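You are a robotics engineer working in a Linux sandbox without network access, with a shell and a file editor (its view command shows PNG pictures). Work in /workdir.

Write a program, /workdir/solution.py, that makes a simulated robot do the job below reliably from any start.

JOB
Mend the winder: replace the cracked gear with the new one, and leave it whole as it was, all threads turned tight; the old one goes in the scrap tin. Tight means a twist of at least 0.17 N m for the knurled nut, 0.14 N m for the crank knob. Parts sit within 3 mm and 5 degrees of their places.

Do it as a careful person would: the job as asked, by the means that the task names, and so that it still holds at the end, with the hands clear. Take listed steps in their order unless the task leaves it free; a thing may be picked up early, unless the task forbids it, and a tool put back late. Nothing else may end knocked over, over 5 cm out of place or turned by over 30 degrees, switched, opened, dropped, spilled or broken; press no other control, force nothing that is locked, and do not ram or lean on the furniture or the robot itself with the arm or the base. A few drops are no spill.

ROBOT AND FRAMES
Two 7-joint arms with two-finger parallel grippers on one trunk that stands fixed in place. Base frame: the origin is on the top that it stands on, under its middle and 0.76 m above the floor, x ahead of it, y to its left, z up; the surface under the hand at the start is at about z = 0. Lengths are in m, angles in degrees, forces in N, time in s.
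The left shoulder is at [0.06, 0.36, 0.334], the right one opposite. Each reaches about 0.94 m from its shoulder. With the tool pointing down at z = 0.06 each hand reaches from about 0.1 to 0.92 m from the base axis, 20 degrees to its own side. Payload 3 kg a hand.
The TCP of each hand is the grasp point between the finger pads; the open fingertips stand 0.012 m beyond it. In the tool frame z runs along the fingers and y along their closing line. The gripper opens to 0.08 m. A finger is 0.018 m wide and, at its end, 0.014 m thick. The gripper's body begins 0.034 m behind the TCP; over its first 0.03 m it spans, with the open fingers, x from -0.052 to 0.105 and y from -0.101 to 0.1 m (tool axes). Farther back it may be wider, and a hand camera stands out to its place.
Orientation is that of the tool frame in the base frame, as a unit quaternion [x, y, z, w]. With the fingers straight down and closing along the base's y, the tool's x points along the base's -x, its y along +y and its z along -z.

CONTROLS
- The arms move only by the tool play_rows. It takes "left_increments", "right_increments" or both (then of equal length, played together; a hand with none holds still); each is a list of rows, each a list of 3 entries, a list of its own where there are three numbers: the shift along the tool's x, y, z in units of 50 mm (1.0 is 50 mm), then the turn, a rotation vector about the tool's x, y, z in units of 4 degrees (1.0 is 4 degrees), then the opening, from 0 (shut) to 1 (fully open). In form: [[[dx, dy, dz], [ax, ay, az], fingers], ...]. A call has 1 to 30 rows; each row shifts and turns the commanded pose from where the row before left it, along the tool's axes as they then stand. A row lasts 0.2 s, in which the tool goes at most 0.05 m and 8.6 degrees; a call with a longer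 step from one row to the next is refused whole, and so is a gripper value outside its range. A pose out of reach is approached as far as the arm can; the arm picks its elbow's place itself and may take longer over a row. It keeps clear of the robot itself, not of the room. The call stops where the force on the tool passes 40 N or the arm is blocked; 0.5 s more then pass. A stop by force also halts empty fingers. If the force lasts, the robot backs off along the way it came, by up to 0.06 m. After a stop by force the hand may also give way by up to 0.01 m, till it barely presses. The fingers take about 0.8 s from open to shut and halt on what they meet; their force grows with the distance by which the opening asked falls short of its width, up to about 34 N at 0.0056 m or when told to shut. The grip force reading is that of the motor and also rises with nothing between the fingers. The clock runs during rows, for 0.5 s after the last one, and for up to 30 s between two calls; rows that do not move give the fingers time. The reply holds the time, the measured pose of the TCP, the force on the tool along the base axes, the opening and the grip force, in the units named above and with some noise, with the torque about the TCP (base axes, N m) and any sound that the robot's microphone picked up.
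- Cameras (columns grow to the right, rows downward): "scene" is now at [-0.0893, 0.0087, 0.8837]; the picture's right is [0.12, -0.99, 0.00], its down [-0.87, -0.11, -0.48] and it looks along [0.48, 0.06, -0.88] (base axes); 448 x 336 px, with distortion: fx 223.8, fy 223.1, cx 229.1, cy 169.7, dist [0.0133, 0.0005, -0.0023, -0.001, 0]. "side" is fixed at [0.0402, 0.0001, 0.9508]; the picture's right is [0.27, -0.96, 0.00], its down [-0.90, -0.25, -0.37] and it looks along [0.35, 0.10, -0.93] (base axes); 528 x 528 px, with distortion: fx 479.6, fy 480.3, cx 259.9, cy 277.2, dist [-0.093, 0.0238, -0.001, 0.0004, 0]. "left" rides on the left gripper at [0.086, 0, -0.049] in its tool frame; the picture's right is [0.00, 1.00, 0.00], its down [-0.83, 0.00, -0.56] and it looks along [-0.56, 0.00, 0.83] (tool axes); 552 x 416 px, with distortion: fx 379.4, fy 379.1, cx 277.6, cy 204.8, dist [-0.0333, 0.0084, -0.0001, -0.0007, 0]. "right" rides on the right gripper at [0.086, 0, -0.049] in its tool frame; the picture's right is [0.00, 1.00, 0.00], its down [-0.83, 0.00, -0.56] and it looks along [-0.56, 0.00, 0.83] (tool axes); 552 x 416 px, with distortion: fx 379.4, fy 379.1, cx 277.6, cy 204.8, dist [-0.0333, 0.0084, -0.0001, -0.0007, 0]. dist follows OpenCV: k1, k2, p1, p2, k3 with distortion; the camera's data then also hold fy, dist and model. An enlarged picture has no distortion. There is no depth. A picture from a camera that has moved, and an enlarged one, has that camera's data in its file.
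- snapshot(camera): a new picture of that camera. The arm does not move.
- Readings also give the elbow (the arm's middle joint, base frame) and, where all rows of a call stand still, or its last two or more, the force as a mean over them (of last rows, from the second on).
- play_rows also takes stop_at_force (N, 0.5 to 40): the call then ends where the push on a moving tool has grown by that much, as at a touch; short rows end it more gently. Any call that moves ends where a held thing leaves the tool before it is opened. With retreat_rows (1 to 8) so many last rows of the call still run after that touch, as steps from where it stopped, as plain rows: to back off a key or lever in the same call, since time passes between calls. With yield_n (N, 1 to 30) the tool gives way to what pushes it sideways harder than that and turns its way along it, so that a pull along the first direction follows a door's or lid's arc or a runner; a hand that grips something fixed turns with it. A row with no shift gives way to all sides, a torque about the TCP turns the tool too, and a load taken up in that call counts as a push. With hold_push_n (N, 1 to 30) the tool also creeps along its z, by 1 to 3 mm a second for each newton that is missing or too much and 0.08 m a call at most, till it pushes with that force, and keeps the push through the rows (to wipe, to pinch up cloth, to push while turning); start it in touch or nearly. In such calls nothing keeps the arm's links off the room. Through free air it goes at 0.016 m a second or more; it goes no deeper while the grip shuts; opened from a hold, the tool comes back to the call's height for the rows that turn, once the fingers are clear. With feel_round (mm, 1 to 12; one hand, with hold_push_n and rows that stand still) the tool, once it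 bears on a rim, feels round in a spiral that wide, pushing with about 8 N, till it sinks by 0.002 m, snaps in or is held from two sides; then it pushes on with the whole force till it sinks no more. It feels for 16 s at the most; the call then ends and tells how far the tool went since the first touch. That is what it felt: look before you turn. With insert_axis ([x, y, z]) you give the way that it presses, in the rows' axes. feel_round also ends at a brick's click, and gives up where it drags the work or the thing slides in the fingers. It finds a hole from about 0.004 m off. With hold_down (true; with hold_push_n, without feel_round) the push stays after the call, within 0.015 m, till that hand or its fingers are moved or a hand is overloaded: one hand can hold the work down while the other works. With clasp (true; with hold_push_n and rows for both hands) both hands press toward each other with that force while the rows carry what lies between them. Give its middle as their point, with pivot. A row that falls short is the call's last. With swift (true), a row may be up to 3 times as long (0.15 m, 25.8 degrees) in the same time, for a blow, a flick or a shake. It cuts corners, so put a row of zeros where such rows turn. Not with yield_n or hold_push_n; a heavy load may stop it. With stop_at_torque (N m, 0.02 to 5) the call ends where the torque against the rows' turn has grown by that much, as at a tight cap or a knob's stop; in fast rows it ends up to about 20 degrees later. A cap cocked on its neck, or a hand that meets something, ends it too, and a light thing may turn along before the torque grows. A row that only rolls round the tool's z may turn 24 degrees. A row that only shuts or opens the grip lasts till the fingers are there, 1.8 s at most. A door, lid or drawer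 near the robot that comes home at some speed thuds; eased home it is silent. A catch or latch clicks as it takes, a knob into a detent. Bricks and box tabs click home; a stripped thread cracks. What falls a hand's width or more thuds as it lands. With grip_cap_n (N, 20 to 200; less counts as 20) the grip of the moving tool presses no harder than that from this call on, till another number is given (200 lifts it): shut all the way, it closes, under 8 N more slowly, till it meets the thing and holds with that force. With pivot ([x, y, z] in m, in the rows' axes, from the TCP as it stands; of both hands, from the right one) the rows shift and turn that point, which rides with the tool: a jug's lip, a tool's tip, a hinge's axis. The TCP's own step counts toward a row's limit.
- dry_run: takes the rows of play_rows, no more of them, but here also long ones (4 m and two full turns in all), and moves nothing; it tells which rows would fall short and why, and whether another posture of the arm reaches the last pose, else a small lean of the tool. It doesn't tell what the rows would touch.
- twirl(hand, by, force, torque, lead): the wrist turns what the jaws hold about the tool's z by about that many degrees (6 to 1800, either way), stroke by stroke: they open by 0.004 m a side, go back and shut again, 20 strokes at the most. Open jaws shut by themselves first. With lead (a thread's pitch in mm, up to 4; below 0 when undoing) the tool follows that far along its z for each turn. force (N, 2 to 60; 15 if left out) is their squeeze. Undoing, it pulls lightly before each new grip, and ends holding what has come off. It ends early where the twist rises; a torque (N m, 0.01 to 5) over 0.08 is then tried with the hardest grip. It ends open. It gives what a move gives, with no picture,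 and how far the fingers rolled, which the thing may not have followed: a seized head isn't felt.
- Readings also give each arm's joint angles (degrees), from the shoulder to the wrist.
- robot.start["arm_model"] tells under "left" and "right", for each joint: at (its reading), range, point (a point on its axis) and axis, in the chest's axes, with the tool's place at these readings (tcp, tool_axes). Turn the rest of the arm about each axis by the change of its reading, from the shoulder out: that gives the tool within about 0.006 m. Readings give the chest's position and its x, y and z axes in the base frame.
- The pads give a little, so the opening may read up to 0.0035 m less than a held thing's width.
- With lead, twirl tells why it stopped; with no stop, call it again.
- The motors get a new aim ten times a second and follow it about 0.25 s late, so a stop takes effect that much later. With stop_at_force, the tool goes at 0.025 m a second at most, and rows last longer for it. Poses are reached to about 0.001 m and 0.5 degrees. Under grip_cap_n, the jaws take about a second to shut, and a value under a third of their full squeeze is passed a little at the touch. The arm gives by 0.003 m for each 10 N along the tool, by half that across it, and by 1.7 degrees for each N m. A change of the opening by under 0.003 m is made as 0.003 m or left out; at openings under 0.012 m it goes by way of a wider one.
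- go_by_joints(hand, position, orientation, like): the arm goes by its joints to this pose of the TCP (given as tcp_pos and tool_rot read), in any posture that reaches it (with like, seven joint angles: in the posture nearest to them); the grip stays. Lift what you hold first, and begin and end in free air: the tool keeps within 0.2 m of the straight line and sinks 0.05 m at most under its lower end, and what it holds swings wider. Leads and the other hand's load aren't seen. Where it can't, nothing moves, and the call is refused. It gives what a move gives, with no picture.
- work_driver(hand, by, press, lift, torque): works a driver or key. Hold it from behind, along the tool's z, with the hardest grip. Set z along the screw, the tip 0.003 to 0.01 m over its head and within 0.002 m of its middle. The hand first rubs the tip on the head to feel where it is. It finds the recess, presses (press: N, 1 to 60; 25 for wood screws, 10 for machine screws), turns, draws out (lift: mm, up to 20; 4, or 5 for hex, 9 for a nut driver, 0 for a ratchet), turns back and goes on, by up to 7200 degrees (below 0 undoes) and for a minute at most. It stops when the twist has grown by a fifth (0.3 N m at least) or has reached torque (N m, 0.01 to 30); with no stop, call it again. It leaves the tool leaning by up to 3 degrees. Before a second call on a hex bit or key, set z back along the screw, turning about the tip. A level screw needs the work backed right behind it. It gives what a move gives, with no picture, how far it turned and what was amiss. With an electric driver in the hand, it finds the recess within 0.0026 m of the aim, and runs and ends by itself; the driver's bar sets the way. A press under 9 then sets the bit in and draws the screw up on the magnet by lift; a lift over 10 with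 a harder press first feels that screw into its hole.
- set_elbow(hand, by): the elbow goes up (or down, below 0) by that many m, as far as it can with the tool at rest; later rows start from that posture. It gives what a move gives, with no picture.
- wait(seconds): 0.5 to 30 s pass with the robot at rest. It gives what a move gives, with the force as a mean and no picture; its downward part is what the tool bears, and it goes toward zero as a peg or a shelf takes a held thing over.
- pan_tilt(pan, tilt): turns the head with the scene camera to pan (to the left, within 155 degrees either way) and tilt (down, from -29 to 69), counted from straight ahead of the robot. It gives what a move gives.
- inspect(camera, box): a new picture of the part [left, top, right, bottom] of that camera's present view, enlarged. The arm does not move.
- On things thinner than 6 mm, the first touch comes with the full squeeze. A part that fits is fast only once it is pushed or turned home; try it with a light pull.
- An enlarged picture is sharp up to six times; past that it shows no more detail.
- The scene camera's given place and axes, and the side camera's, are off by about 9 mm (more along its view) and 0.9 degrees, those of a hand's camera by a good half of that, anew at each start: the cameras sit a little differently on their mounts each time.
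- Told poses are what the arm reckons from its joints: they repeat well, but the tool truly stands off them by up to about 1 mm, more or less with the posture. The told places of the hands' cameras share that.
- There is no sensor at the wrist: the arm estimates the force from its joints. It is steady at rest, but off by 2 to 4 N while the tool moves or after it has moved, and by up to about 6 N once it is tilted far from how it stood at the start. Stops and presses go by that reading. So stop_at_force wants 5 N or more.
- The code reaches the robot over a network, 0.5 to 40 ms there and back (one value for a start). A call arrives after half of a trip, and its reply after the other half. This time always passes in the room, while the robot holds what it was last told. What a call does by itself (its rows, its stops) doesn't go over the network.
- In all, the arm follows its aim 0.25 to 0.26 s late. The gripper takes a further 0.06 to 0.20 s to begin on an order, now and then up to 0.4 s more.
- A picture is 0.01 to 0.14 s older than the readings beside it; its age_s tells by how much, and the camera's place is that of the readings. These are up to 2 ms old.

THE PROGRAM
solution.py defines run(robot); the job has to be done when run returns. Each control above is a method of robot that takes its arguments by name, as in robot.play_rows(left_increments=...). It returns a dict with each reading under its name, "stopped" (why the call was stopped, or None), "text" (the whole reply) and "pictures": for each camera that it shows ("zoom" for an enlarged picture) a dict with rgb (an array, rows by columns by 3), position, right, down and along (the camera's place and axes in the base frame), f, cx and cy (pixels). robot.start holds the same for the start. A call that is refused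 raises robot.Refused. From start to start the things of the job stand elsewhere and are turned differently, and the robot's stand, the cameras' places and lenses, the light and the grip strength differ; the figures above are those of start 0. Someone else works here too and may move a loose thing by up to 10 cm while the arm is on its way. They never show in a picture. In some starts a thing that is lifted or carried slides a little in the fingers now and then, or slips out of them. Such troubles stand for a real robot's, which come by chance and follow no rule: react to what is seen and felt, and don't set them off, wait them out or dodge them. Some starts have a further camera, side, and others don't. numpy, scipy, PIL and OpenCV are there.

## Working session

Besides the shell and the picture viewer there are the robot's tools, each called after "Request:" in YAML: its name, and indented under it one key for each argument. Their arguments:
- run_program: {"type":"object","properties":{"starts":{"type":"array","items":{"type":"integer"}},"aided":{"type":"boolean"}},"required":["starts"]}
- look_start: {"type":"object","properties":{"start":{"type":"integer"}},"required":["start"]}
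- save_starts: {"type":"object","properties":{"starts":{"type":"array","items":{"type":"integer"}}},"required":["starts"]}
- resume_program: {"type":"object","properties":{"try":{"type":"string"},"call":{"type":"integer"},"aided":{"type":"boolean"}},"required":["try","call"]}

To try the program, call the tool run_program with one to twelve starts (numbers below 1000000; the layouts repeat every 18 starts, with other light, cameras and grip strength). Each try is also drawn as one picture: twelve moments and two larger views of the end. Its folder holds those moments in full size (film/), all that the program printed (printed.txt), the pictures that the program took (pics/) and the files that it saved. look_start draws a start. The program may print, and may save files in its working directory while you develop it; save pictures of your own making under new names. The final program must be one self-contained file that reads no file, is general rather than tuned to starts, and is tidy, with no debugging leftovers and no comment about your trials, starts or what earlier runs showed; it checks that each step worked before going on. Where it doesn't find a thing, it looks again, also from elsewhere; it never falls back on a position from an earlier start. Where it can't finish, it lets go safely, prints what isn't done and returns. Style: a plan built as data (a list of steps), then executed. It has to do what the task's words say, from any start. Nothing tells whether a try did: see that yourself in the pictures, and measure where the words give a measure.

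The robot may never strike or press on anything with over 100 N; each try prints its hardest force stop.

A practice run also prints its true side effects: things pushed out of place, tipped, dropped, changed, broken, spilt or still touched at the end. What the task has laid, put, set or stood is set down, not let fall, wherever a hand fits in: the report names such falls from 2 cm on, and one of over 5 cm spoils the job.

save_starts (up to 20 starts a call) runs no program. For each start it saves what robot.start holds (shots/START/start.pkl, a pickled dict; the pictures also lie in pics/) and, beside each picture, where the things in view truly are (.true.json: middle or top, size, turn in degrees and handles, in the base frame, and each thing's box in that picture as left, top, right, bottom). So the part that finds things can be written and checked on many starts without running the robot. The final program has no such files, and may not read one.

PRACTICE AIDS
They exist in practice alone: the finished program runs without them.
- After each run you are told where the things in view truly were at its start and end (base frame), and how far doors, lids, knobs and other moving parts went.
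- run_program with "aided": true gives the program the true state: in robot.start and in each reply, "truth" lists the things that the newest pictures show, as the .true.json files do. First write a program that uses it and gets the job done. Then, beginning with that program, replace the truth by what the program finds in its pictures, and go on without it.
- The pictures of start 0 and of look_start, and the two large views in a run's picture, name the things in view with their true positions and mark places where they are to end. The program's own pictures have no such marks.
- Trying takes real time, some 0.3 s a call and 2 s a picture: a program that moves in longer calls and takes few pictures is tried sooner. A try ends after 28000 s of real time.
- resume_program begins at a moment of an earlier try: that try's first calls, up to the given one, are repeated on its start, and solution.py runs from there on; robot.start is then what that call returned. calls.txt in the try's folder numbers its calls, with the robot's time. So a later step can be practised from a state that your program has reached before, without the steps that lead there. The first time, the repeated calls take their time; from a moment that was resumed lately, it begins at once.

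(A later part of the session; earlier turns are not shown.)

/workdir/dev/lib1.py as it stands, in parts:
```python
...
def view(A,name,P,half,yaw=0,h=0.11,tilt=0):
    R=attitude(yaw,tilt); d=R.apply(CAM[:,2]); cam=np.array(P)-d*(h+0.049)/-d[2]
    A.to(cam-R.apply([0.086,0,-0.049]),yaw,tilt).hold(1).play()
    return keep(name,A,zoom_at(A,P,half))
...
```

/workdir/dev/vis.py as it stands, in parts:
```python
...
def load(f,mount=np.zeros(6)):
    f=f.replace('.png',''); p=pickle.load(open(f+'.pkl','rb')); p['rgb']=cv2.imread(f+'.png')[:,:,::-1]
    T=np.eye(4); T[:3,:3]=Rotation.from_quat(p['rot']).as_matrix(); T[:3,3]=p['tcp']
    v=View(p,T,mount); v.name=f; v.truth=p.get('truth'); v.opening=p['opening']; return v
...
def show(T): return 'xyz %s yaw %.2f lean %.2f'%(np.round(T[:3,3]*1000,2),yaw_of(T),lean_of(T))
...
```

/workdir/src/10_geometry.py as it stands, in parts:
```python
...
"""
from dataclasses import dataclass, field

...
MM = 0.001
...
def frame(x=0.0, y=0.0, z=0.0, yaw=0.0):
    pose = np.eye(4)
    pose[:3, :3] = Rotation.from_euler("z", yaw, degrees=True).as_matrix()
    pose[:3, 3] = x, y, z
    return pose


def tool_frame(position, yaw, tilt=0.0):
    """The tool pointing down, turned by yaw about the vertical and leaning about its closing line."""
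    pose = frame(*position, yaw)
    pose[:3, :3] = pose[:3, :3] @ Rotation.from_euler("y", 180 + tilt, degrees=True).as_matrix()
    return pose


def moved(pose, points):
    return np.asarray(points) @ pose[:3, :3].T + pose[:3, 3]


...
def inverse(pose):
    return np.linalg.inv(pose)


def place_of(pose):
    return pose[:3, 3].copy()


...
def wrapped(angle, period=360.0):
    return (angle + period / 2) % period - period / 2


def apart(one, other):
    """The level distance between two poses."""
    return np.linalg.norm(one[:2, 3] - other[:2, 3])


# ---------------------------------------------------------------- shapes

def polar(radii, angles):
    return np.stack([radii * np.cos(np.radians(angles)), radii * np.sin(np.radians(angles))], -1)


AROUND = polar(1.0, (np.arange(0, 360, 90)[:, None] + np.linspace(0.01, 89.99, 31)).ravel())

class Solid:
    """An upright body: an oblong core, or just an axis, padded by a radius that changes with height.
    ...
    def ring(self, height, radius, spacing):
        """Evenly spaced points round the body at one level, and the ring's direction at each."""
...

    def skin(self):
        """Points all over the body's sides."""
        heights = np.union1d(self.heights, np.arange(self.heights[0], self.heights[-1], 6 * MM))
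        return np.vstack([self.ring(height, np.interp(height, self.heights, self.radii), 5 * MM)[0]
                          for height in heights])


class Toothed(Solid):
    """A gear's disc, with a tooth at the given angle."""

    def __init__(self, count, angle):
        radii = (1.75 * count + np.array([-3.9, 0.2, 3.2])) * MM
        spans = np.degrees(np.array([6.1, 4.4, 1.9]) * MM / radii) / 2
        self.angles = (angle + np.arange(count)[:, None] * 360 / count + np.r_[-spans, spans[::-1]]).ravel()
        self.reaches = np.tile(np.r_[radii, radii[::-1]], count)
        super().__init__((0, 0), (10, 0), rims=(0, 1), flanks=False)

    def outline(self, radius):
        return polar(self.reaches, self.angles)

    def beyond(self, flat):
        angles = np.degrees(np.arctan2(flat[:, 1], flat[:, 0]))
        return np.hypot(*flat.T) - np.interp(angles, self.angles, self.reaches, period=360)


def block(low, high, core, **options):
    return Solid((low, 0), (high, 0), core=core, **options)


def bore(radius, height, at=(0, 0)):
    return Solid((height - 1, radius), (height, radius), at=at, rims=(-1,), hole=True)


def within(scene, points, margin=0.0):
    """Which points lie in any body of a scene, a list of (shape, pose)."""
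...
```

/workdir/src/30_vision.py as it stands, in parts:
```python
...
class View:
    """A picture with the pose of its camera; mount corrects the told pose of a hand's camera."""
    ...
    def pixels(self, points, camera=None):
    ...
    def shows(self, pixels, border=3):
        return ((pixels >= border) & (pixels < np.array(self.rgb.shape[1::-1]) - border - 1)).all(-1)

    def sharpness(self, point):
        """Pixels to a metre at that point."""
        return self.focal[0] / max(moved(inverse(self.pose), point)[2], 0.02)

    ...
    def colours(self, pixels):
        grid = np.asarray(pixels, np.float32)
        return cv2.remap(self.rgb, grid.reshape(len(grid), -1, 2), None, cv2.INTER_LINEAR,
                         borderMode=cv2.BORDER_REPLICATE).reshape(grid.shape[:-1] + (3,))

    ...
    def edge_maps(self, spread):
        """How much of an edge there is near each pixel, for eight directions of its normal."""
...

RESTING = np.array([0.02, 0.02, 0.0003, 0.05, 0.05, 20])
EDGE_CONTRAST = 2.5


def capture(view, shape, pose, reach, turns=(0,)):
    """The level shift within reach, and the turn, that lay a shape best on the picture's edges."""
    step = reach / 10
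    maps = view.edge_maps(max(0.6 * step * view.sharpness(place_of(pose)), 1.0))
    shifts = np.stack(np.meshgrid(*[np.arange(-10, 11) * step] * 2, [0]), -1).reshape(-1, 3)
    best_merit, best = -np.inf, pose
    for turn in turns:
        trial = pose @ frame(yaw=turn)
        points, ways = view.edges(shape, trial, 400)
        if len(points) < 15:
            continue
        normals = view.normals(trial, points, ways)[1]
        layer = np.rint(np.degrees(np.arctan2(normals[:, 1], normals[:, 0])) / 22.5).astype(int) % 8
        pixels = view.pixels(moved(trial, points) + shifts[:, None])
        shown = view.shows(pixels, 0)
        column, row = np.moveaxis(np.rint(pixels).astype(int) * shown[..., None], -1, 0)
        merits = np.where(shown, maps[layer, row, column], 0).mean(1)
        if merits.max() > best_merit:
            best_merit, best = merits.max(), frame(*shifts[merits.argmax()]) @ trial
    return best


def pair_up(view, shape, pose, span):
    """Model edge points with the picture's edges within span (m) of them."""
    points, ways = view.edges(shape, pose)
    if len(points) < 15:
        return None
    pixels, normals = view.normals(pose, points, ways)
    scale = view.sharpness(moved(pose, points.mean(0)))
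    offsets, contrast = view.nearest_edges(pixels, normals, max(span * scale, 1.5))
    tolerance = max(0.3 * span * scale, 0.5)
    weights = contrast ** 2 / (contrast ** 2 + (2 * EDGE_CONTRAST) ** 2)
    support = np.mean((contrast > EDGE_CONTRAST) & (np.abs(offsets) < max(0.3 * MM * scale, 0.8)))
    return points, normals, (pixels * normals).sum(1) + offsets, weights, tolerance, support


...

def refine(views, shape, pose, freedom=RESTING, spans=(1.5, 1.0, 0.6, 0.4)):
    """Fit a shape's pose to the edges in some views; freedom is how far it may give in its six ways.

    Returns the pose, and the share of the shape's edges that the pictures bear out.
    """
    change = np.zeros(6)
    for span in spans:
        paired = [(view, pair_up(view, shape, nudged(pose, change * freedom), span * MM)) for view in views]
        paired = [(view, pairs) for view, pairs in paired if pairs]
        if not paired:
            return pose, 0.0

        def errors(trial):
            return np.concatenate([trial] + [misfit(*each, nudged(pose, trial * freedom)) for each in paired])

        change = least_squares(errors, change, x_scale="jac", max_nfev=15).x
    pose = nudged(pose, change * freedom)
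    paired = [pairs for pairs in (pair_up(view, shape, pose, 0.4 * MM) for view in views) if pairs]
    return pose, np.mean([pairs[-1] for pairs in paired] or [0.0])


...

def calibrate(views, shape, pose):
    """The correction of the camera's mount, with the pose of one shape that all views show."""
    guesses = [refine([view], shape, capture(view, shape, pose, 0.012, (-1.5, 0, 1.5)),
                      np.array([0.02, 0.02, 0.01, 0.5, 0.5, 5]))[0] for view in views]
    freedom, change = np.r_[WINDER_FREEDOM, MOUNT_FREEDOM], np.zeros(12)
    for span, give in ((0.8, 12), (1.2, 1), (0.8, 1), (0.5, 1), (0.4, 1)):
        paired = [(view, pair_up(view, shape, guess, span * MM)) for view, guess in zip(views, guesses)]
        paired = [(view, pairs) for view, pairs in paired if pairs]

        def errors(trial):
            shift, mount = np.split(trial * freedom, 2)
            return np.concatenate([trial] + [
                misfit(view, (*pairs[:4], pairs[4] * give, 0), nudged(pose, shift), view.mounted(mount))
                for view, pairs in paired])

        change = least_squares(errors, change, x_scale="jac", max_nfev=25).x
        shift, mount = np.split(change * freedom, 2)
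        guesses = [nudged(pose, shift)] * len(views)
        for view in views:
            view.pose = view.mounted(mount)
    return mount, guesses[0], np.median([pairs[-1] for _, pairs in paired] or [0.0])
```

```bash
cd /workdir; cp -r src dev/src_v0; python3 - <<'E'
import re
g=open('src/10_geometry.py').read()
old=g[g.index('def tool_frame'):g.index('def moved')]
g=g.replace(old,'')
g=g.replace('''    return np.linalg.norm(one[:2, 3] - other[:2, 3])
''','''    return np.linalg.norm(one[:2, 3] - other[:2, 3])


def angle_between(one, other):
    return np.degrees(Rotation.from_matrix(one[:3, :3].T @ other[:3, :3]).magnitude())


def lattice(*axes):
    return np.stack(np.meshgrid(*axes, indexing="ij"), -1).reshape(-1, len(axes))
''')
old=g[g.index('    def skin(self):'):g.index('class Toothed')]
g=g.replace(old,'\n')
g=g.replace('''def block(low, high''','''class Placed:
    """A shape set at a pose within a larger shape."""

    def __init__(self, shape, pose):
        self.shape, self.pose = shape, pose

    def holds(self, points, margin=0.0):
        return within([(self.shape, self.pose)], points, margin)

    def edges(self, eye):
        local = moved(inverse(self.pose), eye)
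        return [(moved(self.pose, points), ways @ self.pose[:3, :3].T)
                for solid in self.shape for points, ways in solid.edges(local)]


def block(low, high''')
g+='''

def cloud(shape):
    """Points on and within the rings of a shape."""
    rings = [points[::3] for solid in shape if not solid.hole for points, _ in solid.rings]
    return np.vstack([ring.mean(0) + (ring - ring.mean(0)) * scale for ring in rings for scale in (1, 0.7, 0.35)])


def radius_of(shape):
    return np.hypot(*cloud(shape)[:, :2].T).max()


def disc(radius):
    return cv2.getStructuringElement(cv2.MORPH_ELLIPSE, (2 * radius + 1,) * 2)


class Relief:
    """How high a scene stands over each millimetre of the bench, with its bodies grown by margin."""

    CORNER, SIZE = np.array([0.0, -0.7]), np.array([900, 1400])

    def __init__(self, scene, floor, margin):
        bands = [moved(pose, np.vstack([low[0], high[0]])) for shape, pose in scene for solid in shape
                 if not solid.hole for low, high in zip(solid.rings, solid.rings[1:])]
        heights = np.zeros(self.SIZE[::-1], np.float32)
        for band in sorted(bands, key=lambda band: band[:, 2].max()):
            cv2.fillConvexPoly(heights, cv2.convexHull(self.cells(band)), float(band[:, 2].max() + margin))
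        self.heights = np.maximum(cv2.dilate(heights, disc(round(margin / MM))), floor)

    def cells(self, points):
        return np.clip(np.rint((points[:, :2] - self.CORNER) / MM), 0, self.SIZE - 1).astype(np.int32)

    def depth(self, points):
        """How far the worst of some points lies under the relief."""
        column, row = self.cells(points).T
        return (self.heights[row, column] - points[:, 2]).max()
'''
g=g.replace("from dataclasses import dataclass, field","from dataclasses import dataclass")
open('src/10_geometry.py','w').write(g)
E
cat > src/20_shapes.py <<'E'


# ---------------------------------------------------------------- the things

def stud(height, tip=2.0):
    return [Solid((0, 3), (height - 1.6, 3), (height, tip), rims=(-1,))]


def shafted(teeth):
    return [Toothed(teeth, 0), Solid((10, 10.5), (31.5, 10.5), (32, 10), rims=(-1,)),
            Solid((32, 0.3), (44.8, 0.3), core=(13.4, 13.4), rims=(-1,))]


def fingers(opening):
    return [block(low, high, (width, thick), at=(0, side * (opening / MM + thick) / 2))
            for side in (-1, 1) for low, high, width, thick in ((-8, 12, 18, 14), (-34, -8, 20, 28))]


STUD_V, CRANK_V, IDLER_V, CONE_V = 132, -50, 21, 64

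BASE = [Solid((0, 0.1), (0.4, 1.5), (1.5, 2.6), (3, 3), (13, 3), (14.5, 2.6), (15.6, 1.5), (16, 0.1), core=(109, 304)),
        Solid((16, 10), (38, 10), at=(0, -STUD_V), rims=(-1,)), Solid((16, 10), (38, 10), at=(0, STUD_V), rims=(-1,)),
        Solid((16, 2), (122, 2), at=(50, 145)), Solid((122, 2), (142, 2), core=(0, 16), at=(50, 145), flanks=False)]
PLATE = [block(0, 10, (36, 296), rims=(0, 1)), bore(11.3, 10, (0, CRANK_V)), bore(11.3, 10, (0, CONE_V)),
         bore(3.75, 10, (0, -STUD_V)), bore(3.75, 10, (0, STUD_V))]
NUT = [Solid((0, 12.1), (1.2, 12.5), (10.7, 12.5), (11.9, 11.85), rims=(-1,)), bore(3.35, 11.9)]
KNOB = [Solid((0, 12.1), (1.2, 12.4), (10.7, 12.4), (11.9, 11.85), (15.8, 10.5), rims=(-2, -1))]
CRANK = [Solid((0, 16), (12.7, 16), rims=(-1,)), block(11.7, 12.7, (15, 15), rims=(-1,), hole=True),
         Solid((1.9, 0.5), (3.9, 2.5), (9, 2.5), (11, 0.5), core=(10.6, 45), at=(0, -37)),
         Solid((11, 4.9), (30.4, 9.3), (36.3, 10.4), (46.5, 7.5), (48, 5.8), at=(0, -53.3))]
CONE = [Solid((0, 14), (15, 14), flanks=False), Solid((15, 40), (18, 40), rims=(-1,)),
        Solid((18, 20.8), (93, 17.2), (95.5, 14.7))]
GEAR = [Toothed(14, 90), Solid((10, 10.2), (19.7, 10.2), (20.5, 9.6), rims=(-1,)), bore(3.4, 20.5)]
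TIN = [Solid((0, 8.6), (3, 11.6), (18.3, 12.4), (20.3, 11.4), core=(76.8, 76.8))]
BACKDROP = [block(0, 270, (300, 1400), at=(170, 0))]
HAND = [block(-64, -34, (40, 202)), block(-140, -64, (58, 204)), block(-76, -40, (26, 34), at=(-39, 0)),
        block(-80, -62, (44, 30), at=(45, 0)), block(-80, -44, (42, 44), at=(84.5, 0))]


@dataclass
class Hold:
    """How the hand takes a part: the height (mm) at which it pinches, and the part's width there (mm).

    yaw and tilt are the hand's while the part is on the winder; a part that is not round
    there is keyed, and is taken that way wherever it lies.
    """
    height: float
    width: float
    yaw: float = 0.0
    tilt: float = 0.0
    keyed: bool = False


@dataclass
class Thread:
    """The twist that makes a part tight, and the yaws between which the hand has room to turn it."""
    twist: float
    room: tuple = (0, 240)


@dataclass(eq=False)
class Thing:
    """Something on the bench.

    seat is where it sits on the winder (mm along it and above its foot) and turn how it is turned
    on its bearer. It goes entry mm deep on that, and waits at spot (mm across and along the winder)
    meanwhile. period is the least turn that leaves it looking the same, 0 for a round thing.
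    """
    name: str
    shape: list
    seat: tuple = None
    period: float = 0.0
    bearer: str = None
    hold: Hold = None
    entry: float = 0.0
    spot: tuple = None
    thread: Thread = None
    mounted: bool = True
    turn: float = 0.0
    pose: np.ndarray = None


def things_of_the_job():
    idler = dict(shape=GEAR, seat=(IDLER_V, 16), period=360 / 14, bearer="idler pin", hold=Hold(18.5, 20, 90), entry=21)
    things = [
        Thing("base", BASE, (0, 0), 360),
        Thing("right stud", stud(21), (-STUD_V, 38)),
        Thing("left stud", stud(21), (STUD_V, 38)),
        Thing("crank pin", stud(11), (CRANK_V, 61)),
        Thing("idler pin", stud(21, 1.5), (IDLER_V, 16)),
        Thing("large gear", shafted(26), (CRANK_V, 16), 180),
        Thing("small gear", [*shafted(10), bore(3.4, 44.8)], (CONE_V, 16), 180),
        Thing("cracked gear", spot=(-100, -200), **idler),
        Thing("new gear", spot=(-60, -220), mounted=False, **idler),
        Thing("plate", PLATE, (0, 38), 180, "base", Hold(6.5, 35.7, 90, keyed=True), 24, (-103, 0)),
        Thing("right nut", NUT, (-STUD_V, 48), 0, "right stud", Hold(7.5, 23.8), 11, (130, -185), Thread(0.17)),
        Thing("left nut", NUT, (STUD_V, 48), 0, "left stud", Hold(8.2, 23.8, 15, -12), 11, (135, -45),
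              Thread(0.17, (-40, 70))),
        Thing("crank", CRANK, (CRANK_V, 48.5), 360, "large gear", Hold(8.8, 30.2, 90, keyed=True), 24, (135, -92)),
        Thing("knob", KNOB, (CRANK_V, 62.4), 0, "crank pin", Hold(7, 23.8), 10, (135, -140), Thread(0.14)),
        Thing("cone", CONE, (CONE_V, 48.7), 0, "small gear", Hold(71, 35.4), 13, (135, 90)),
        Thing("tin", TIN, period=90, mounted=False),
    ]
    return {thing.name: thing for thing in things}
E
cat > dev/t6.py <<'E'
exec(open('/workdir/dev/vis.py').read())
import json
ims=[]
for s in range(36):
    st=pickle.load(open(f'shots/{s}/start.pkl','rb')); v=View(st['pictures']['scene'])
    g=lattice(np.arange(0.05,0.75,0.002),np.arange(-0.5,0.7,0.002),[0.02]).reshape(350,600,3)
    px=v.pixels(g); c=v.colours(px)*v.shows(px)[...,None]
    c=cv2.GaussianBlur(c.astype(np.float32),(0,0),1.5); r,gr,b=np.moveaxis(c+1,-1,0)
    t={x['name']:x for x in json.load(open(f'shots/{s}/pics/000_scene.true.json'))['things']}
    W=np.array(t['bridge plate']['centre'])*[1,1,0]
    def at(u,vv,z):
        p=v.pixels(lattice(np.linspace(-.004,.004,3)+u,np.linspace(-.02,.02,9)+vv,[z])+W); x=v.colours(p).mean(0); return np.round(x/x[1],2)[[0,2]],int(x[1])
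    print(s,'base',*at(-.04,0.08,.024),'mat',*at(-.1,0,.008),*at(.13,-.1,.008),'wood',*at(.1,-.39,0),'bench',*at(-.18,-.1,0),[ (x['centre'],x['yaw']) for n,x in t.items() if n=='new gear'], W[:2])
    ims.append(np.flip(c[:,:,::-1],(0,1)).astype(np.uint8))
cv2.imwrite('v/a.png',np.vstack([np.hstack([cv2.resize(i,None,fx=.5,fy=.5,interpolation=cv2.INTER_AREA) for i in ims[r:r+6]]) for r in range(0,36,6)]))
E
python3 dev/t6.py
```

```text
0 base [2.75 0.88] 19 mat [0.75 1.26] 59 [0.74 1.29] 45 wood [1.53 0.2 ] 29 bench [1.   0.93] 61 [([0.295, -0.07, 0.018], -90.0)] [0.355 0.18 ]
1 base [2.44 1.06] 18 mat [0.72 1.3 ] 52 [0.7  1.31] 46 wood [1.53 0.15] 28 bench [0.96 0.96] 63 [([0.245, -0.07, 0.018], -90.0)] [0.305 0.18 ]
2 base [3.17 0.86] 29 mat [0.81 1.19] 86 [0.78 1.23] 54 wood [1.6  0.17] 44 bench [1.06 0.89] 69 [([0.295, -0.12, 0.018], -90.0)] [0.355 0.13 ]
3 base [1.52 1.15] 37 mat [0.78 1.23] 55 [0.75 1.26] 44 wood [1.63 0.19] 37 bench [1.03 0.92] 55 [([0.295, -0.17, 0.018], -90.0)] [0.355 0.08 ]
4 base [3.28 0.86] 14 mat [0.76 1.21] 44 [0.74 1.23] 36 wood [1.25 0.67] 25 bench [1.02 0.88] 51 [([0.245, -0.07, 0.018], -90.0)] [0.305 0.18 ]
5 base [2.6  0.89] 32 mat [0.81 1.14] 71 [0.78 1.17] 51 wood [1.53 0.33] 42 bench [1.07 0.84] 76 [([0.295, -0.12, 0.018], -90.0)] [0.355 0.13 ]
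6 base [3.18 0.87] 22 mat [0.82 1.2 ] 62 [0.78 1.25] 44 wood [1.63 0.17] 32 bench [1.05 0.89] 58 [([0.295, -0.07, 0.018], -90.0)] [0.355 0.18 ]
7 base [3.34 0.94] 19 mat [0.8  1.29] 59 [0.76 1.3 ] 44 wood [1.72 0.15] 26 bench [1.07 0.95] 48 [([0.168, -0.124, 0.018], 7.0)] [0.305 0.13 ]
8 base [2.96 0.87] 20 mat [0.77 1.22] 49 [0.73 1.26] 38 wood [1.66 0.14] 33 bench [1.03 0.89] 43 [([0.245, -0.12, 0.018], -90.0)] [0.305 0.13 ]
9 base [3.02 0.94] 23 mat [0.77 1.24] 67 [0.75 1.29] 47 wood [1.53 0.31] 36 bench [1.01 0.92] 69 [([0.295, -0.07, 0.018], -90.0)] [0.355 0.18 ]
10 base [3.51 0.87] 13 mat [0.75 1.24] 48 [0.7  1.25] 39 wood [1.63 0.09] 27 bench [1.02 0.9 ] 53 [([0.295, -0.07, 0.018], -90.0)] [0.355 0.18 ]
11 base [3.56 0.8 ] 17 mat [0.85 1.18] 55 [0.85 1.21] 40 wood [1.72 0.2 ] 38 bench [1.13 0.86] 54 [([0.245, -0.12, 0.018], -90.0)] [0.305 0.13 ]
12 base [3.   1.05] 19 mat [0.72 1.38] 48 [0.73 1.38] 47 wood [1.51 0.26] 26 bench [0.97 1.01] 55 [([0.295, -0.17, 0.018], -90.0)] [0.355 0.08 ]
13 base [2.76 0.98] 21 mat [0.7  1.32] 49 [0.69 1.33] 40 wood [1.41 0.33] 24 bench [0.94 0.96] 54 [([0.295, -0.17, 0.018], -90.0)] [0.355 0.08 ]
14 base [2.29 1.03] 33 mat [0.75 1.28] 65 [0.74 1.28] 64 wood [1.52 0.2 ] 37 bench [1.   0.95] 74 [([0.217, -0.156, 0.018], 2.0)] [0.355 0.08 ]
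15 base [3.34 0.89] 18 mat [0.74 1.27] 56 [0.73 1.29] 53 wood [1.69 0.14] 20 bench [1.01 0.93] 71 [([0.295, -0.17, 0.018], -90.0)] [0.355 0.08 ]
16 base [2.89 0.91] 27 mat [0.8  1.24] 69 [0.78 1.29] 52 wood [1.6  0.17] 36 bench [1.03 0.93] 68 [([0.295, -0.07, 0.018], -90.0)] [0.355 0.18 ]
17 base [3.42 1.01] 15 mat [0.77 1.34] 46 [0.75 1.27] 47 wood [1.67 0.15] 24 bench [1.02 0.95] 56 [([0.295, -0.22, 0.018], -90.0)] [0.355 0.03 ]
18 base [3.32 0.85] 19 mat [0.79 1.21] 59 [0.77 1.24] 44 wood [1.64 0.16] 30 bench [1.04 0.9 ] 57 [([0.295, -0.07, 0.018], -90.0)] [0.355 0.18 ]
19 base [1.88 1.11] 35 mat [0.76 1.25] 57 [0.72 1.31] 40 wood [1.56 0.19] 32 bench [0.98 0.94] 62 [([0.245, -0.07, 0.018], -90.0)] [0.305 0.18 ]
20 base [2.43 1.14] 21 mat [0.67 1.41] 48 [0.63 1.42] 41 wood [1.45 0.16] 24 bench [0.88 1.04] 48 [([0.295, -0.12, 0.018], -90.0)] [0.355 0.13 ]
21 base [2.89 0.95] 20 mat [0.73 1.3 ] 46 [0.71 1.33] 43 wood [1.59 0.16] 23 bench [0.99 0.94] 54 [([0.295, -0.17, 0.018], -90.0)] [0.355 0.08 ]
22 base [3.06 0.99] 21 mat [0.77 1.33] 71 [0.77 1.3 ] 44 wood [1.56 0.21] 39 bench [1.02 0.96] 78 [([0.245, -0.07, 0.018], -90.0)] [0.305 0.18 ]
23 base [3.33 0.86] 20 mat [0.79 1.22] 59 [0.78 1.22] 56 wood [1.64 0.14] 32 bench [1.05 0.89] 61 [([0.295, -0.12, 0.018], -90.0)] [0.355 0.13 ]
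24 base [3.28 0.85] 24 mat [0.85 1.19] 77 [0.81 1.22] 51 wood [1.66 0.2 ] 45 bench [1.1  0.87] 80 [([0.295, -0.07, 0.018], -90.0)] [0.355 0.18 ]
25 base [2.8  0.96] 27 mat [0.75 1.32] 73 [0.73 1.31] 55 wood [1.53 0.2 ] 36 bench [0.99 0.97] 59 [([0.168, -0.124, 0.018], 7.0)] [0.305 0.13 ]
26 base [3.01 0.8 ] 18 mat [0.74 1.18] 56 [0.71 1.2 ] 47 wood [1.53 0.13] 31 bench [0.98 0.87] 53 [([0.245, -0.12, 0.018], -90.0)] [0.305 0.13 ]
27 base [2.21 1.03] 39 mat [0.77 1.24] 64 [0.75 1.26] 47 wood [1.59 0.14] 34 bench [1.01 0.93] 68 [([0.295, -0.07, 0.018], -90.0)] [0.355 0.18 ]
28 base [1.1  1.27] 45 mat [0.76 1.3 ] 66 [0.71 1.33] 54 wood [1.52 0.18] 34 bench [0.98 0.97] 72 [([0.295, -0.07, 0.018], -90.0)] [0.355 0.18 ]
29 base [2.81 1.  ] 24 mat [0.73 1.34] 66 [0.73 1.34] 60 wood [1.52 0.19] 35 bench [0.98 1.  ] 70 [([0.245, -0.12, 0.018], -90.0)] [0.305 0.13 ]
30 base [2.02 1.03] 37 mat [0.77 1.19] 57 [0.75 1.21] 43 wood [1.43 0.38] 27 bench [1.01 0.88] 57 [([0.295, -0.17, 0.018], -90.0)] [0.355 0.08 ]
31 base [2.4  0.91] 44 mat [0.86 1.15] 73 [0.83 1.16] 47 wood [1.74 0.15] 51 bench [1.13 0.84] 67 [([0.295, -0.17, 0.018], -90.0)] [0.355 0.08 ]
32 base [3.41 0.86] 17 mat [0.8  1.22] 52 [0.82 1.22] 45 wood [1.72 0.15] 28 bench [1.09 0.88] 54 [([0.217, -0.156, 0.018], 2.0)] [0.355 0.08 ]
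33 base [2.74 0.92] 21 mat [0.76 1.22] 51 [0.75 1.26] 44 wood [1.57 0.21] 33 bench [1.03 0.9 ] 53 [([0.295, -0.17, 0.018], -90.0)] [0.355 0.08 ]
34 base [2.62 1.03] 28 mat [0.75 1.32] 66 [0.74 1.33] 60 wood [1.53 0.21] 42 bench [0.99 0.98] 75 [([0.295, -0.07, 0.018], -90.0)] [0.355 0.18 ]
35 base [3.1 0.9] 18 mat [0.77 1.23] 50 [0.75 1.23] 44 wood [1.61 0.18] 23 bench [1.02 0.9 ] 61 [([0.295, -0.22, 0.018], -90.0)] [0.355 0.03 ]
```

View /workdir/v/a.png

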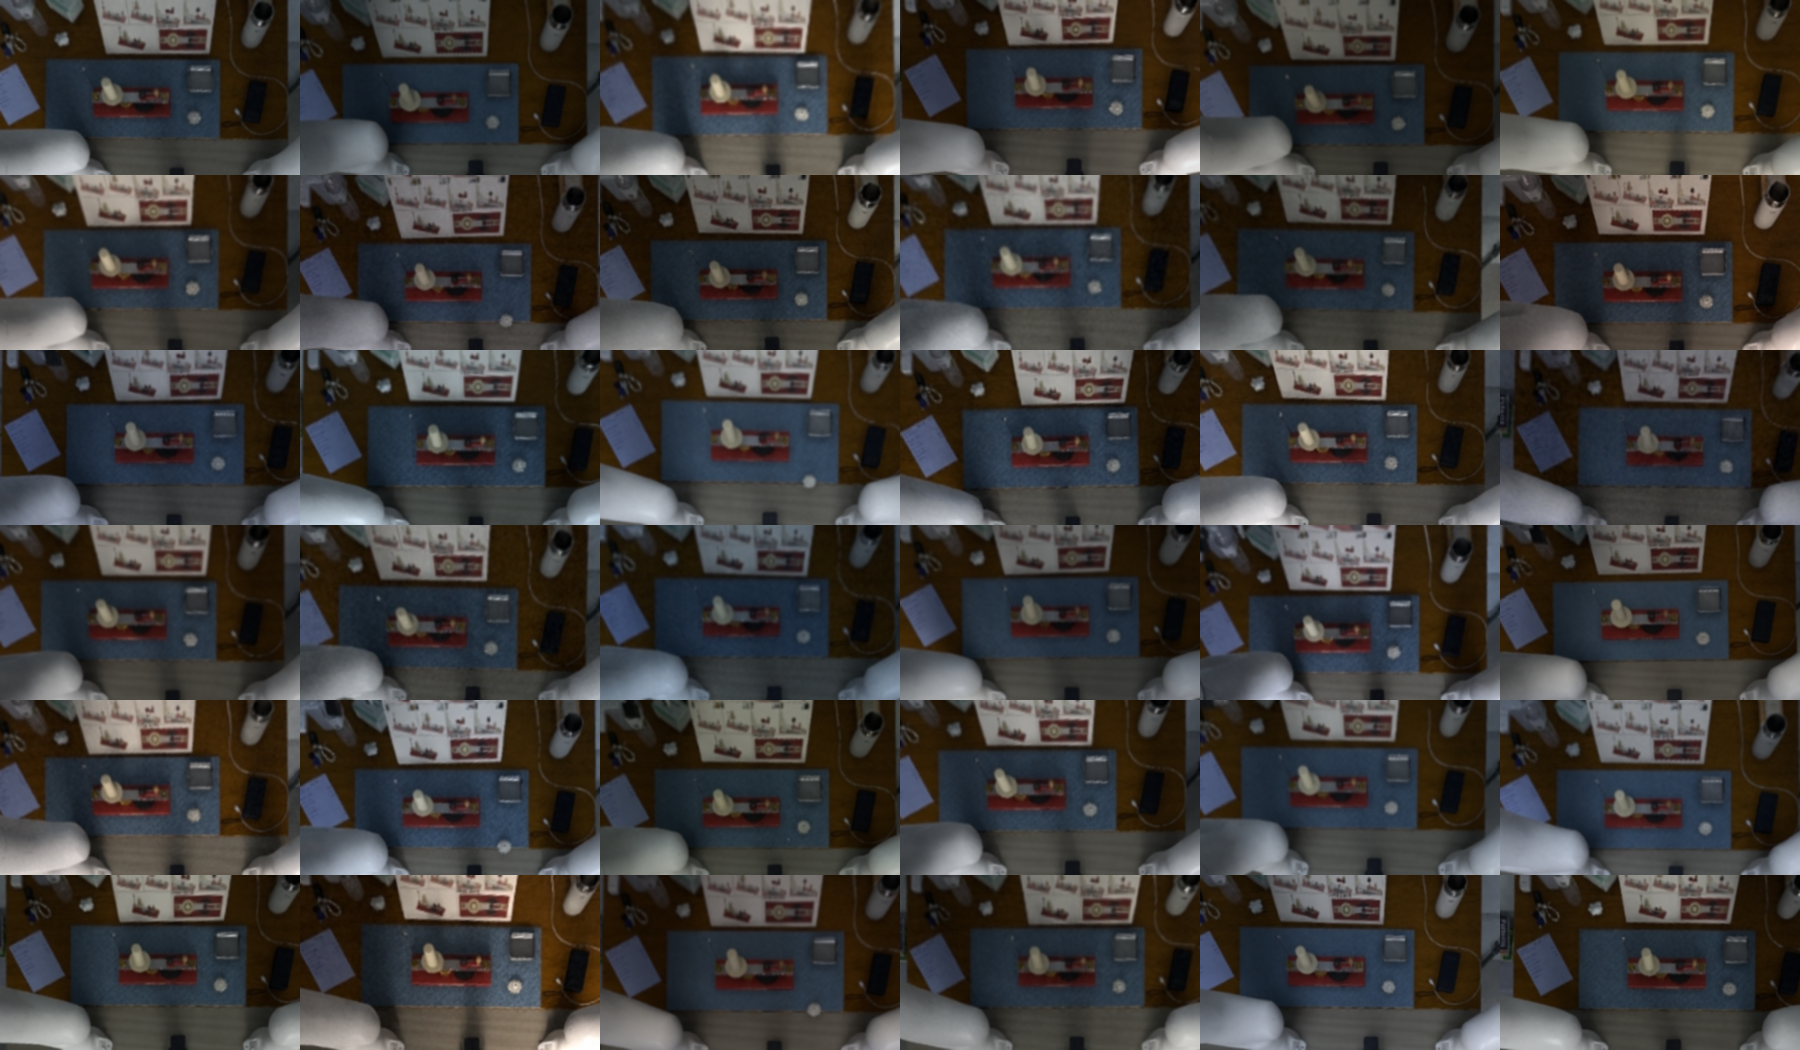

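```bash
cd /workdir; python3 - <<'E'
g=open('src/30_vision.py').read()
old=g[g.index('RESTING ='):g.index('def pair_up')]
new='''EDGE_CONTRAST = 2.5


def rank(view, maps, shape, pose, shifts, turns):
    """The best of some shifts and turns of a shape, by how well its edges lie on the picture's; with its merit."""
    best = pose, 0.0
    for turn in turns:
        trial = pose @ frame(yaw=turn)
        points, ways = view.edges(shape, trial, 400)
        if len(points) < 15:
            continue
        normals = view.normals(trial, points, ways)[1]
        layer = np.rint(np.degrees(np.arctan2(normals[:, 1], normals[:, 0])) / 22.5).astype(int) % 8
        pixels = view.pixels(moved(trial, points) + shifts[:, None])
        shown = view.shows(pixels, 0)
        column, row = np.moveaxis(np.rint(pixels).astype(int) * shown[..., None], -1, 0)
        merits = np.where(shown, maps[layer, row, column], 0).mean(1)
        if merits.max() > best[1]:
            best = frame(*shifts[merits.argmax()]) @ trial, merits.max()
    return best


def capture(view, shape, pose, reach, turns=(0,), upright=False):
    """Lay a shape roughly on the picture's edges, by a level or upright shift within reach and one of some turns."""
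    steps = np.linspace(-reach, reach, 21)
    maps = view.edge_maps(max(0.06 * reach * view.sharpness(place_of(pose)), 1.0))
    return rank(view, maps, shape, pose, lattice([0], [0], steps) if upright else lattice(steps, steps, [0]), turns)[0]


def turns_within(shape, angle, step):
    """Turns up to angle either way, so close that no point of the shape skips more than step."""
    count = int(np.ceil(np.radians(angle) * radius_of(shape) / step))
    return np.linspace(-angle, angle, 2 * count + 1)


'''
g=g.replace(old,new)
g=g.replace("def refine(views, shape, pose, freedom=RESTING, spans","def refine(views, shape, pose, freedom, spans")
g=g.replace('''def calibrate(views, shape, pose):
    """The correction of the camera's mount, with the pose of one shape that all views show."""
    guesses = [refine([view], shape, capture(view, shape, pose, 0.012, (-1.5, 0, 1.5)),''','''def calibrate(views, shape, pose, reach):
    """The correction of the camera's mount, with the pose of one shape that all views show."""
    guesses = [refine([view], shape, capture(view, shape, pose, reach, (-1.5, 0, 1.5)),''')
g+='''

def find_mat(view):
    """The blue mat's pose and half sizes, and the pose of the largest thing on it; None if they don't show."""
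    cell, corner = 0.002, np.array([0.0, -0.7])
    grid = lattice(np.arange(450), np.arange(700)).reshape(450, 700, 2) * cell + corner
    pixels = view.pixels(np.dstack([grid, np.full(grid.shape[:2], 0.01)]))
    red, _, blue = np.moveaxis(cv2.GaussianBlur(view.colours(pixels), (0, 0), 1.5) + 1, -1, 0)
    blueness = blue / red * view.shows(pixels)

    def largest(mask):
        cleaned = cv2.morphologyEx(mask.astype(np.uint8), cv2.MORPH_OPEN, disc(5))
        count, labels, stats, _ = cv2.connectedComponentsWithStats(cleaned)
        return labels == (1 + stats[1:, cv2.CC_STAT_AREA].argmax() if count > 1 else -1)

    def oblong(mask):
        corners = cv2.boxPoints(cv2.minAreaRect(np.argwhere(mask).astype(np.float32))) * cell + corner
        short, long = sorted(np.diff(corners[:3], axis=0), key=np.linalg.norm)
        yaw = wrapped(np.degrees(np.arctan2(short[1], short[0])), 180)
        return frame(*corners.mean(0), 0.0, yaw), np.linalg.norm([short, long], axis=1) / 2

    mat = largest(blueness > 1.25)
    if mat.sum() * cell ** 2 < 0.05:
        return None
    mat = largest(blueness > 0.85 * np.median(blueness[mat]))
    whole = cv2.fillConvexPoly(np.zeros(mat.shape, np.uint8), cv2.convexHull(cv2.findNonZero(mat.astype(np.uint8))), 1)
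    island = largest(whole & ~mat)
    return (*oblong(mat), oblong(island)[0]) if island.sum() * cell ** 2 > 0.02 else None
'''
open('src/30_vision.py','w').write(g)
E
cat > dev/t7.py <<'E'
exec(open('/workdir/dev/vis.py').read())
import json
T=things_of_the_job()
whole=[Placed(t.shape,frame(0,*np.array(t.seat)*MM)) for t in T.values() if t.mounted]
for s in range(36):
    st=pickle.load(open(f'shots/{s}/start.pkl','rb')); v=View(st['pictures']['scene'])
    t={x['name']:x for x in json.load(open(f'shots/{s}/pics/000_scene.true.json'))['things']}
    W=frame(*(np.array(t['bridge plate']['centre'])*[1,1,0]+[0,0,.008]))
    t0=time.time(); mat,half,isl=find_mat(v); t1=time.time()
    steps=np.linspace(-.03,.03,21); maps=v.edge_maps(1.0); isl=frame(z=.008)@isl
    a=[rank(v,maps,whole,isl,lattice(steps,steps,[0]),k+np.arange(-8,9,2)) for k in (0,180)]
    P=max(a,key=lambda x:x[1])[0]
    print(s,'mat',show(inverse(P)@mat)[:40],np.round(half*1e3),'isl',show(inverse(W)@isl)[:38],'fit',show(inverse(W)@P)[:38],np.round([a[0][1],a[1][1]],3),round(t1-t0,2),round(time.time()-t1,2))
E
python3 dev/t7.py
```

```text
0 mat xyz [19.03 -0.87 -8.  ] yaw 0.22 lean 0. [153. 345.] isl xyz [ 8. -4.  0.] yaw 0.00 lean 0.00 fit xyz [-16. -10.   0.] yaw 0.00 lean 0.0 [0.476 0.36 ] 0.07 0.74
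1 mat xyz [16.95 -2.93 -8.  ] yaw 0.23 lean 0. [156. 348.] isl xyz [36.  4.  0.] yaw 0.00 lean 0.00 fit xyz [15.  1.  0.] yaw 0.00 lean 0.00 [0.434 0.329] 0.04 0.75
2 mat xyz [14.13  1.69 -8.  ] yaw 0.46 lean 0. [156. 346.] isl xyz [20. 13.  0.] yaw 0.00 lean 0.00 fit xyz [-1. 10.  0.] yaw 0.00 lean 0.00 [0.478 0.393] 0.04 0.74
3 mat xyz [19.81  2.71 -8.  ] yaw -1.52 lean 0 [158. 347.] isl xyz [46.  4.  0.] yaw 0.00 lean 0.00 fit xyz [22.  1.  0.] yaw 2.00 lean 0.00 [0.447 0.35 ] 0.05 0.75
4 mat xyz [17.05 -5.45 -8.  ] yaw -1.48 lean 0 [156. 346.] isl xyz [ 29. -17.   0.] yaw 0.00 lean 0.0 fit xyz [ 11. -23.   0.] yaw 2.00 lean 0.0 [0.4   0.319] 0.04 0.72
5 mat xyz [16.06 -1.44 -8.  ] yaw 2.00 lean 0. [156. 346.] isl xyz [37. -9.  0.] yaw 0.00 lean 0.00 fit xyz [ 13. -12.   0.] yaw -2.00 lean 0. [0.461 0.365] 0.05 0.73
6 mat xyz [20.06 -1.3  -8.  ] yaw 2.00 lean 0. [154. 345.] isl xyz [25.  3.  0.] yaw 0.00 lean 0.00 fit xyz [ 1. -3.  0.] yaw -2.00 lean 0.00 [0.456 0.36 ] 0.05 0.73
7 mat xyz [18. -1. -8.] yaw 0.00 lean 0.00 [154. 343.] isl xyz [18. -3.  0.] yaw 0.00 lean 0.00 fit xyz [-3. -6.  0.] yaw 0.00 lean 0.00 [0.427 0.33 ] 0.04 0.73
8 mat xyz [17.74  2.55 -8.  ] yaw -1.66 lean 0 [156. 349.] isl xyz [27. 18.  0.] yaw 0.00 lean 0.00 fit xyz [ 9. 12.  0.] yaw 2.00 lean 0.00 [0.417 0.328] 0.05 0.72
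9 mat xyz [19.97 -0.41 -8.  ] yaw 3.42 lean 0. [158. 349.] isl xyz [30. -2.  0.] yaw 0.00 lean 0.00 fit xyz [ 3. -8.  0.] yaw -2.00 lean 0.00 [0.446 0.366] 0.04 0.73
10 mat xyz [18.8   4.75 -8.  ] yaw 0.20 lean 0. [152. 349.] isl xyz [24.25 22.56  0.  ] yaw -0.97 lean fit xyz [ 0.25 13.56  0.  ] yaw -0.97 lean [0.396 0.324] 0.04 0.73
11 mat xyz [18.11  0.05 -8.  ] yaw 0.47 lean 0. [158. 353.] isl xyz [17.  0.  0.] yaw 0.00 lean 0.00 fit xyz [-1. -3.  0.] yaw 0.00 lean 0.00 [0.424 0.341] 0.05 0.73
12 mat xyz [14.  1. -8.] yaw 0.00 lean 0.00 [160. 353.] isl xyz [27.  3.  0.] yaw 0.00 lean 0.00 fit xyz [3. 0. 0.] yaw 0.00 lean 0.00 [0.447 0.339] 0.04 0.73
13 mat xyz [15.83 -0.69 -8.  ] yaw 1.05 lean 0. [158. 354.] isl xyz [16.83 -3.7   0.  ] yaw -0.57 lean fit xyz [-4.17 -3.7   0.  ] yaw -0.57 lean [0.48  0.369] 0.05 0.76
14 mat xyz [17.84  3.8  -8.  ] yaw 1.77 lean 0. [160. 353.] isl xyz [37.08 19.69  0.  ] yaw -0.67 lean fit xyz [10.08 16.69  0.  ] yaw -2.67 lean [0.459 0.356] 0.04 0.75
15 mat xyz [19.13  0.5  -8.  ] yaw 1.83 lean 0. [156. 348.] isl xyz [ 9. 17.  0.] yaw 0.00 lean 0.00 fit xyz [-12.  17.   0.] yaw 0.00 lean 0.0 [0.493 0.37 ] 0.05 0.74
16 mat xyz [15. -1. -8.] yaw 0.00 lean 0.00 [154. 346.] isl xyz [27.  9.  0.] yaw 0.00 lean 0.00 fit xyz [6. 3. 0.] yaw 0.00 lean 0.00 [0.486 0.385] 0.05 0.73
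17 mat xyz [15.44  0.48 -8.  ] yaw -0.02 lean 0 [152. 344.] isl xyz [12.64  9.5   0.  ] yaw -0.73 lean fit xyz [-8.36  9.5   0.  ] yaw -0.73 lean [0.414 0.323] 0.05 0.74
18 mat xyz [15.61 -0.   -8.  ] yaw 0.82 lean 0. [156. 346.] isl xyz [18.39 12.22  0.  ] yaw -0.82 lean fit xyz [-2.61  6.22  0.  ] yaw -0.82 lean [0.438 0.357] 0.05 0.75
19 mat xyz [22.02  1.25 -8.  ] yaw 1.36 lean 0. [160. 352.] isl xyz [37.2 13.3  0. ] yaw -1.59 lean 0. fit xyz [16.2  7.3  0. ] yaw -1.59 lean 0. [0.452 0.365] 0.05 0.74
20 mat xyz [16.  4. -8.] yaw 0.00 lean 0.00 [155. 344.] isl xyz [32.  6.  0.] yaw 0.00 lean 0.00 fit xyz [8. 0. 0.] yaw 0.00 lean 0.00 [0.416 0.332] 0.05 0.74
21 mat xyz [18.09  0.72 -8.  ] yaw 0.13 lean 0. [157. 353.] isl xyz [33.71 19.83  0.  ] yaw 0.92 lean  fit xyz [ 9.71 16.83  0.  ] yaw 0.92 lean  [0.437 0.323] 0.05 0.75
22 mat xyz [-140.27  -52.77   -8.  ] yaw -164.2 [233. 441.] isl xyz [-188.75   35.3     0.  ] yaw -8.7 fit xyz [-215.75   65.3     0.  ] yaw 165. [0.243 0.25 ] 0.05 0.71
23 mat xyz [16.56  2.1  -8.  ] yaw -1.09 lean 0 [155. 348.] isl xyz [21. 11.  0.] yaw 0.00 lean 0.00 fit xyz [-3.  5.  0.] yaw 2.00 lean 0.00 [0.438 0.342] 0.05 0.75
24 mat xyz [17.   -3.49 -8.  ] yaw -1.04 lean 0 [155. 346.] isl xyz [17. -3.  0.] yaw 0.00 lean 0.00 fit xyz [-4. -6.  0.] yaw 2.00 lean 0.00 [0.468 0.373] 0.05 0.75
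25 mat xyz [16. -0. -8.] yaw 0.00 lean 0.00 [154. 343.] isl xyz [13.  6.  0.] yaw 0.00 lean 0.00 fit xyz [-5.  3.  0.] yaw 0.00 lean 0.00 [0.444 0.368] 0.05 0.75
26 mat xyz [17.06  1.41 -8.  ] yaw -2.00 lean 0 [153. 346.] isl xyz [13.  6.  0.] yaw 0.00 lean 0.00 fit xyz [-5.  0.  0.] yaw 2.00 lean 0.00 [0.414 0.319] 0.06 0.76
27 mat xyz [15.98 -4.83 -8.  ] yaw -1.52 lean 0 [159. 351.] isl xyz [41. 17.  0.] yaw 0.00 lean 0.00 fit xyz [17. 14.  0.] yaw 2.00 lean 0.00 [0.462 0.365] 0.04 0.77
28 mat xyz [18.  1. -8.] yaw 0.00 lean 0.00 [159. 347.] isl xyz [53.  8.  0.] yaw 0.00 lean 0.00 fit xyz [26.  2.  0.] yaw 0.00 lean 0.00 [0.445 0.365] 0.05 0.77
29 mat xyz [17.    0.26 -8.  ] yaw 1.78 lean 0. [154. 347.] isl xyz [12. -2.  0.] yaw 0.00 lean 0.00 fit xyz [-9. -5.  0.] yaw -2.00 lean 0.00 [0.442 0.337] 0.05 0.76
30 mat xyz [18.51 -2.17 -8.  ] yaw -1.24 lean 0 [156. 348.] isl xyz [ 40.45 -12.23   0.  ] yaw -0.76 l fit xyz [ 16.45 -12.23   0.  ] yaw 1.24 le [0.466 0.344] 0.05 0.78
31 mat xyz [22.87  4.46 -8.  ] yaw 0.71 lean 0. [160. 356.] isl xyz [39.07 14.83  0.  ] yaw -0.71 lean fit xyz [12.07 11.83  0.  ] yaw -0.71 lean [0.472 0.377] 0.05 0.76
32 mat xyz [16.  1. -8.] yaw 0.00 lean 0.00 [157. 352.] isl xyz [22.  2.  0.] yaw 0.00 lean 0.00 fit xyz [-2. -1.  0.] yaw 0.00 lean 0.00 [0.434 0.336] 0.05 0.76
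33 mat xyz [17.05 -0.93 -8.  ] yaw 0.92 lean 0. [155. 345.] isl xyz [31. -8.  0.] yaw 0.00 lean 0.00 fit xyz [10. -8.  0.] yaw 0.00 lean 0.00 [0.43  0.332] 0.05 0.77
34 mat xyz [15.75  2.72 -8.  ] yaw 0.49 lean 0. [154. 346.] isl xyz [32.82 16.97  0.  ] yaw -1.05 lean fit xyz [11.82 10.97  0.  ] yaw -1.05 lean [0.453 0.366] 0.05 0.79
35 mat xyz [19.25  0.16 -8.  ] yaw 2.23 lean 0. [155. 352.] isl xyz [24.06  1.64  0.  ] yaw -0.73 lean fit xyz [0.06 1.64 0.  ] yaw -2.73 lean 0. [0.45  0.352] 0.05 0.77
```

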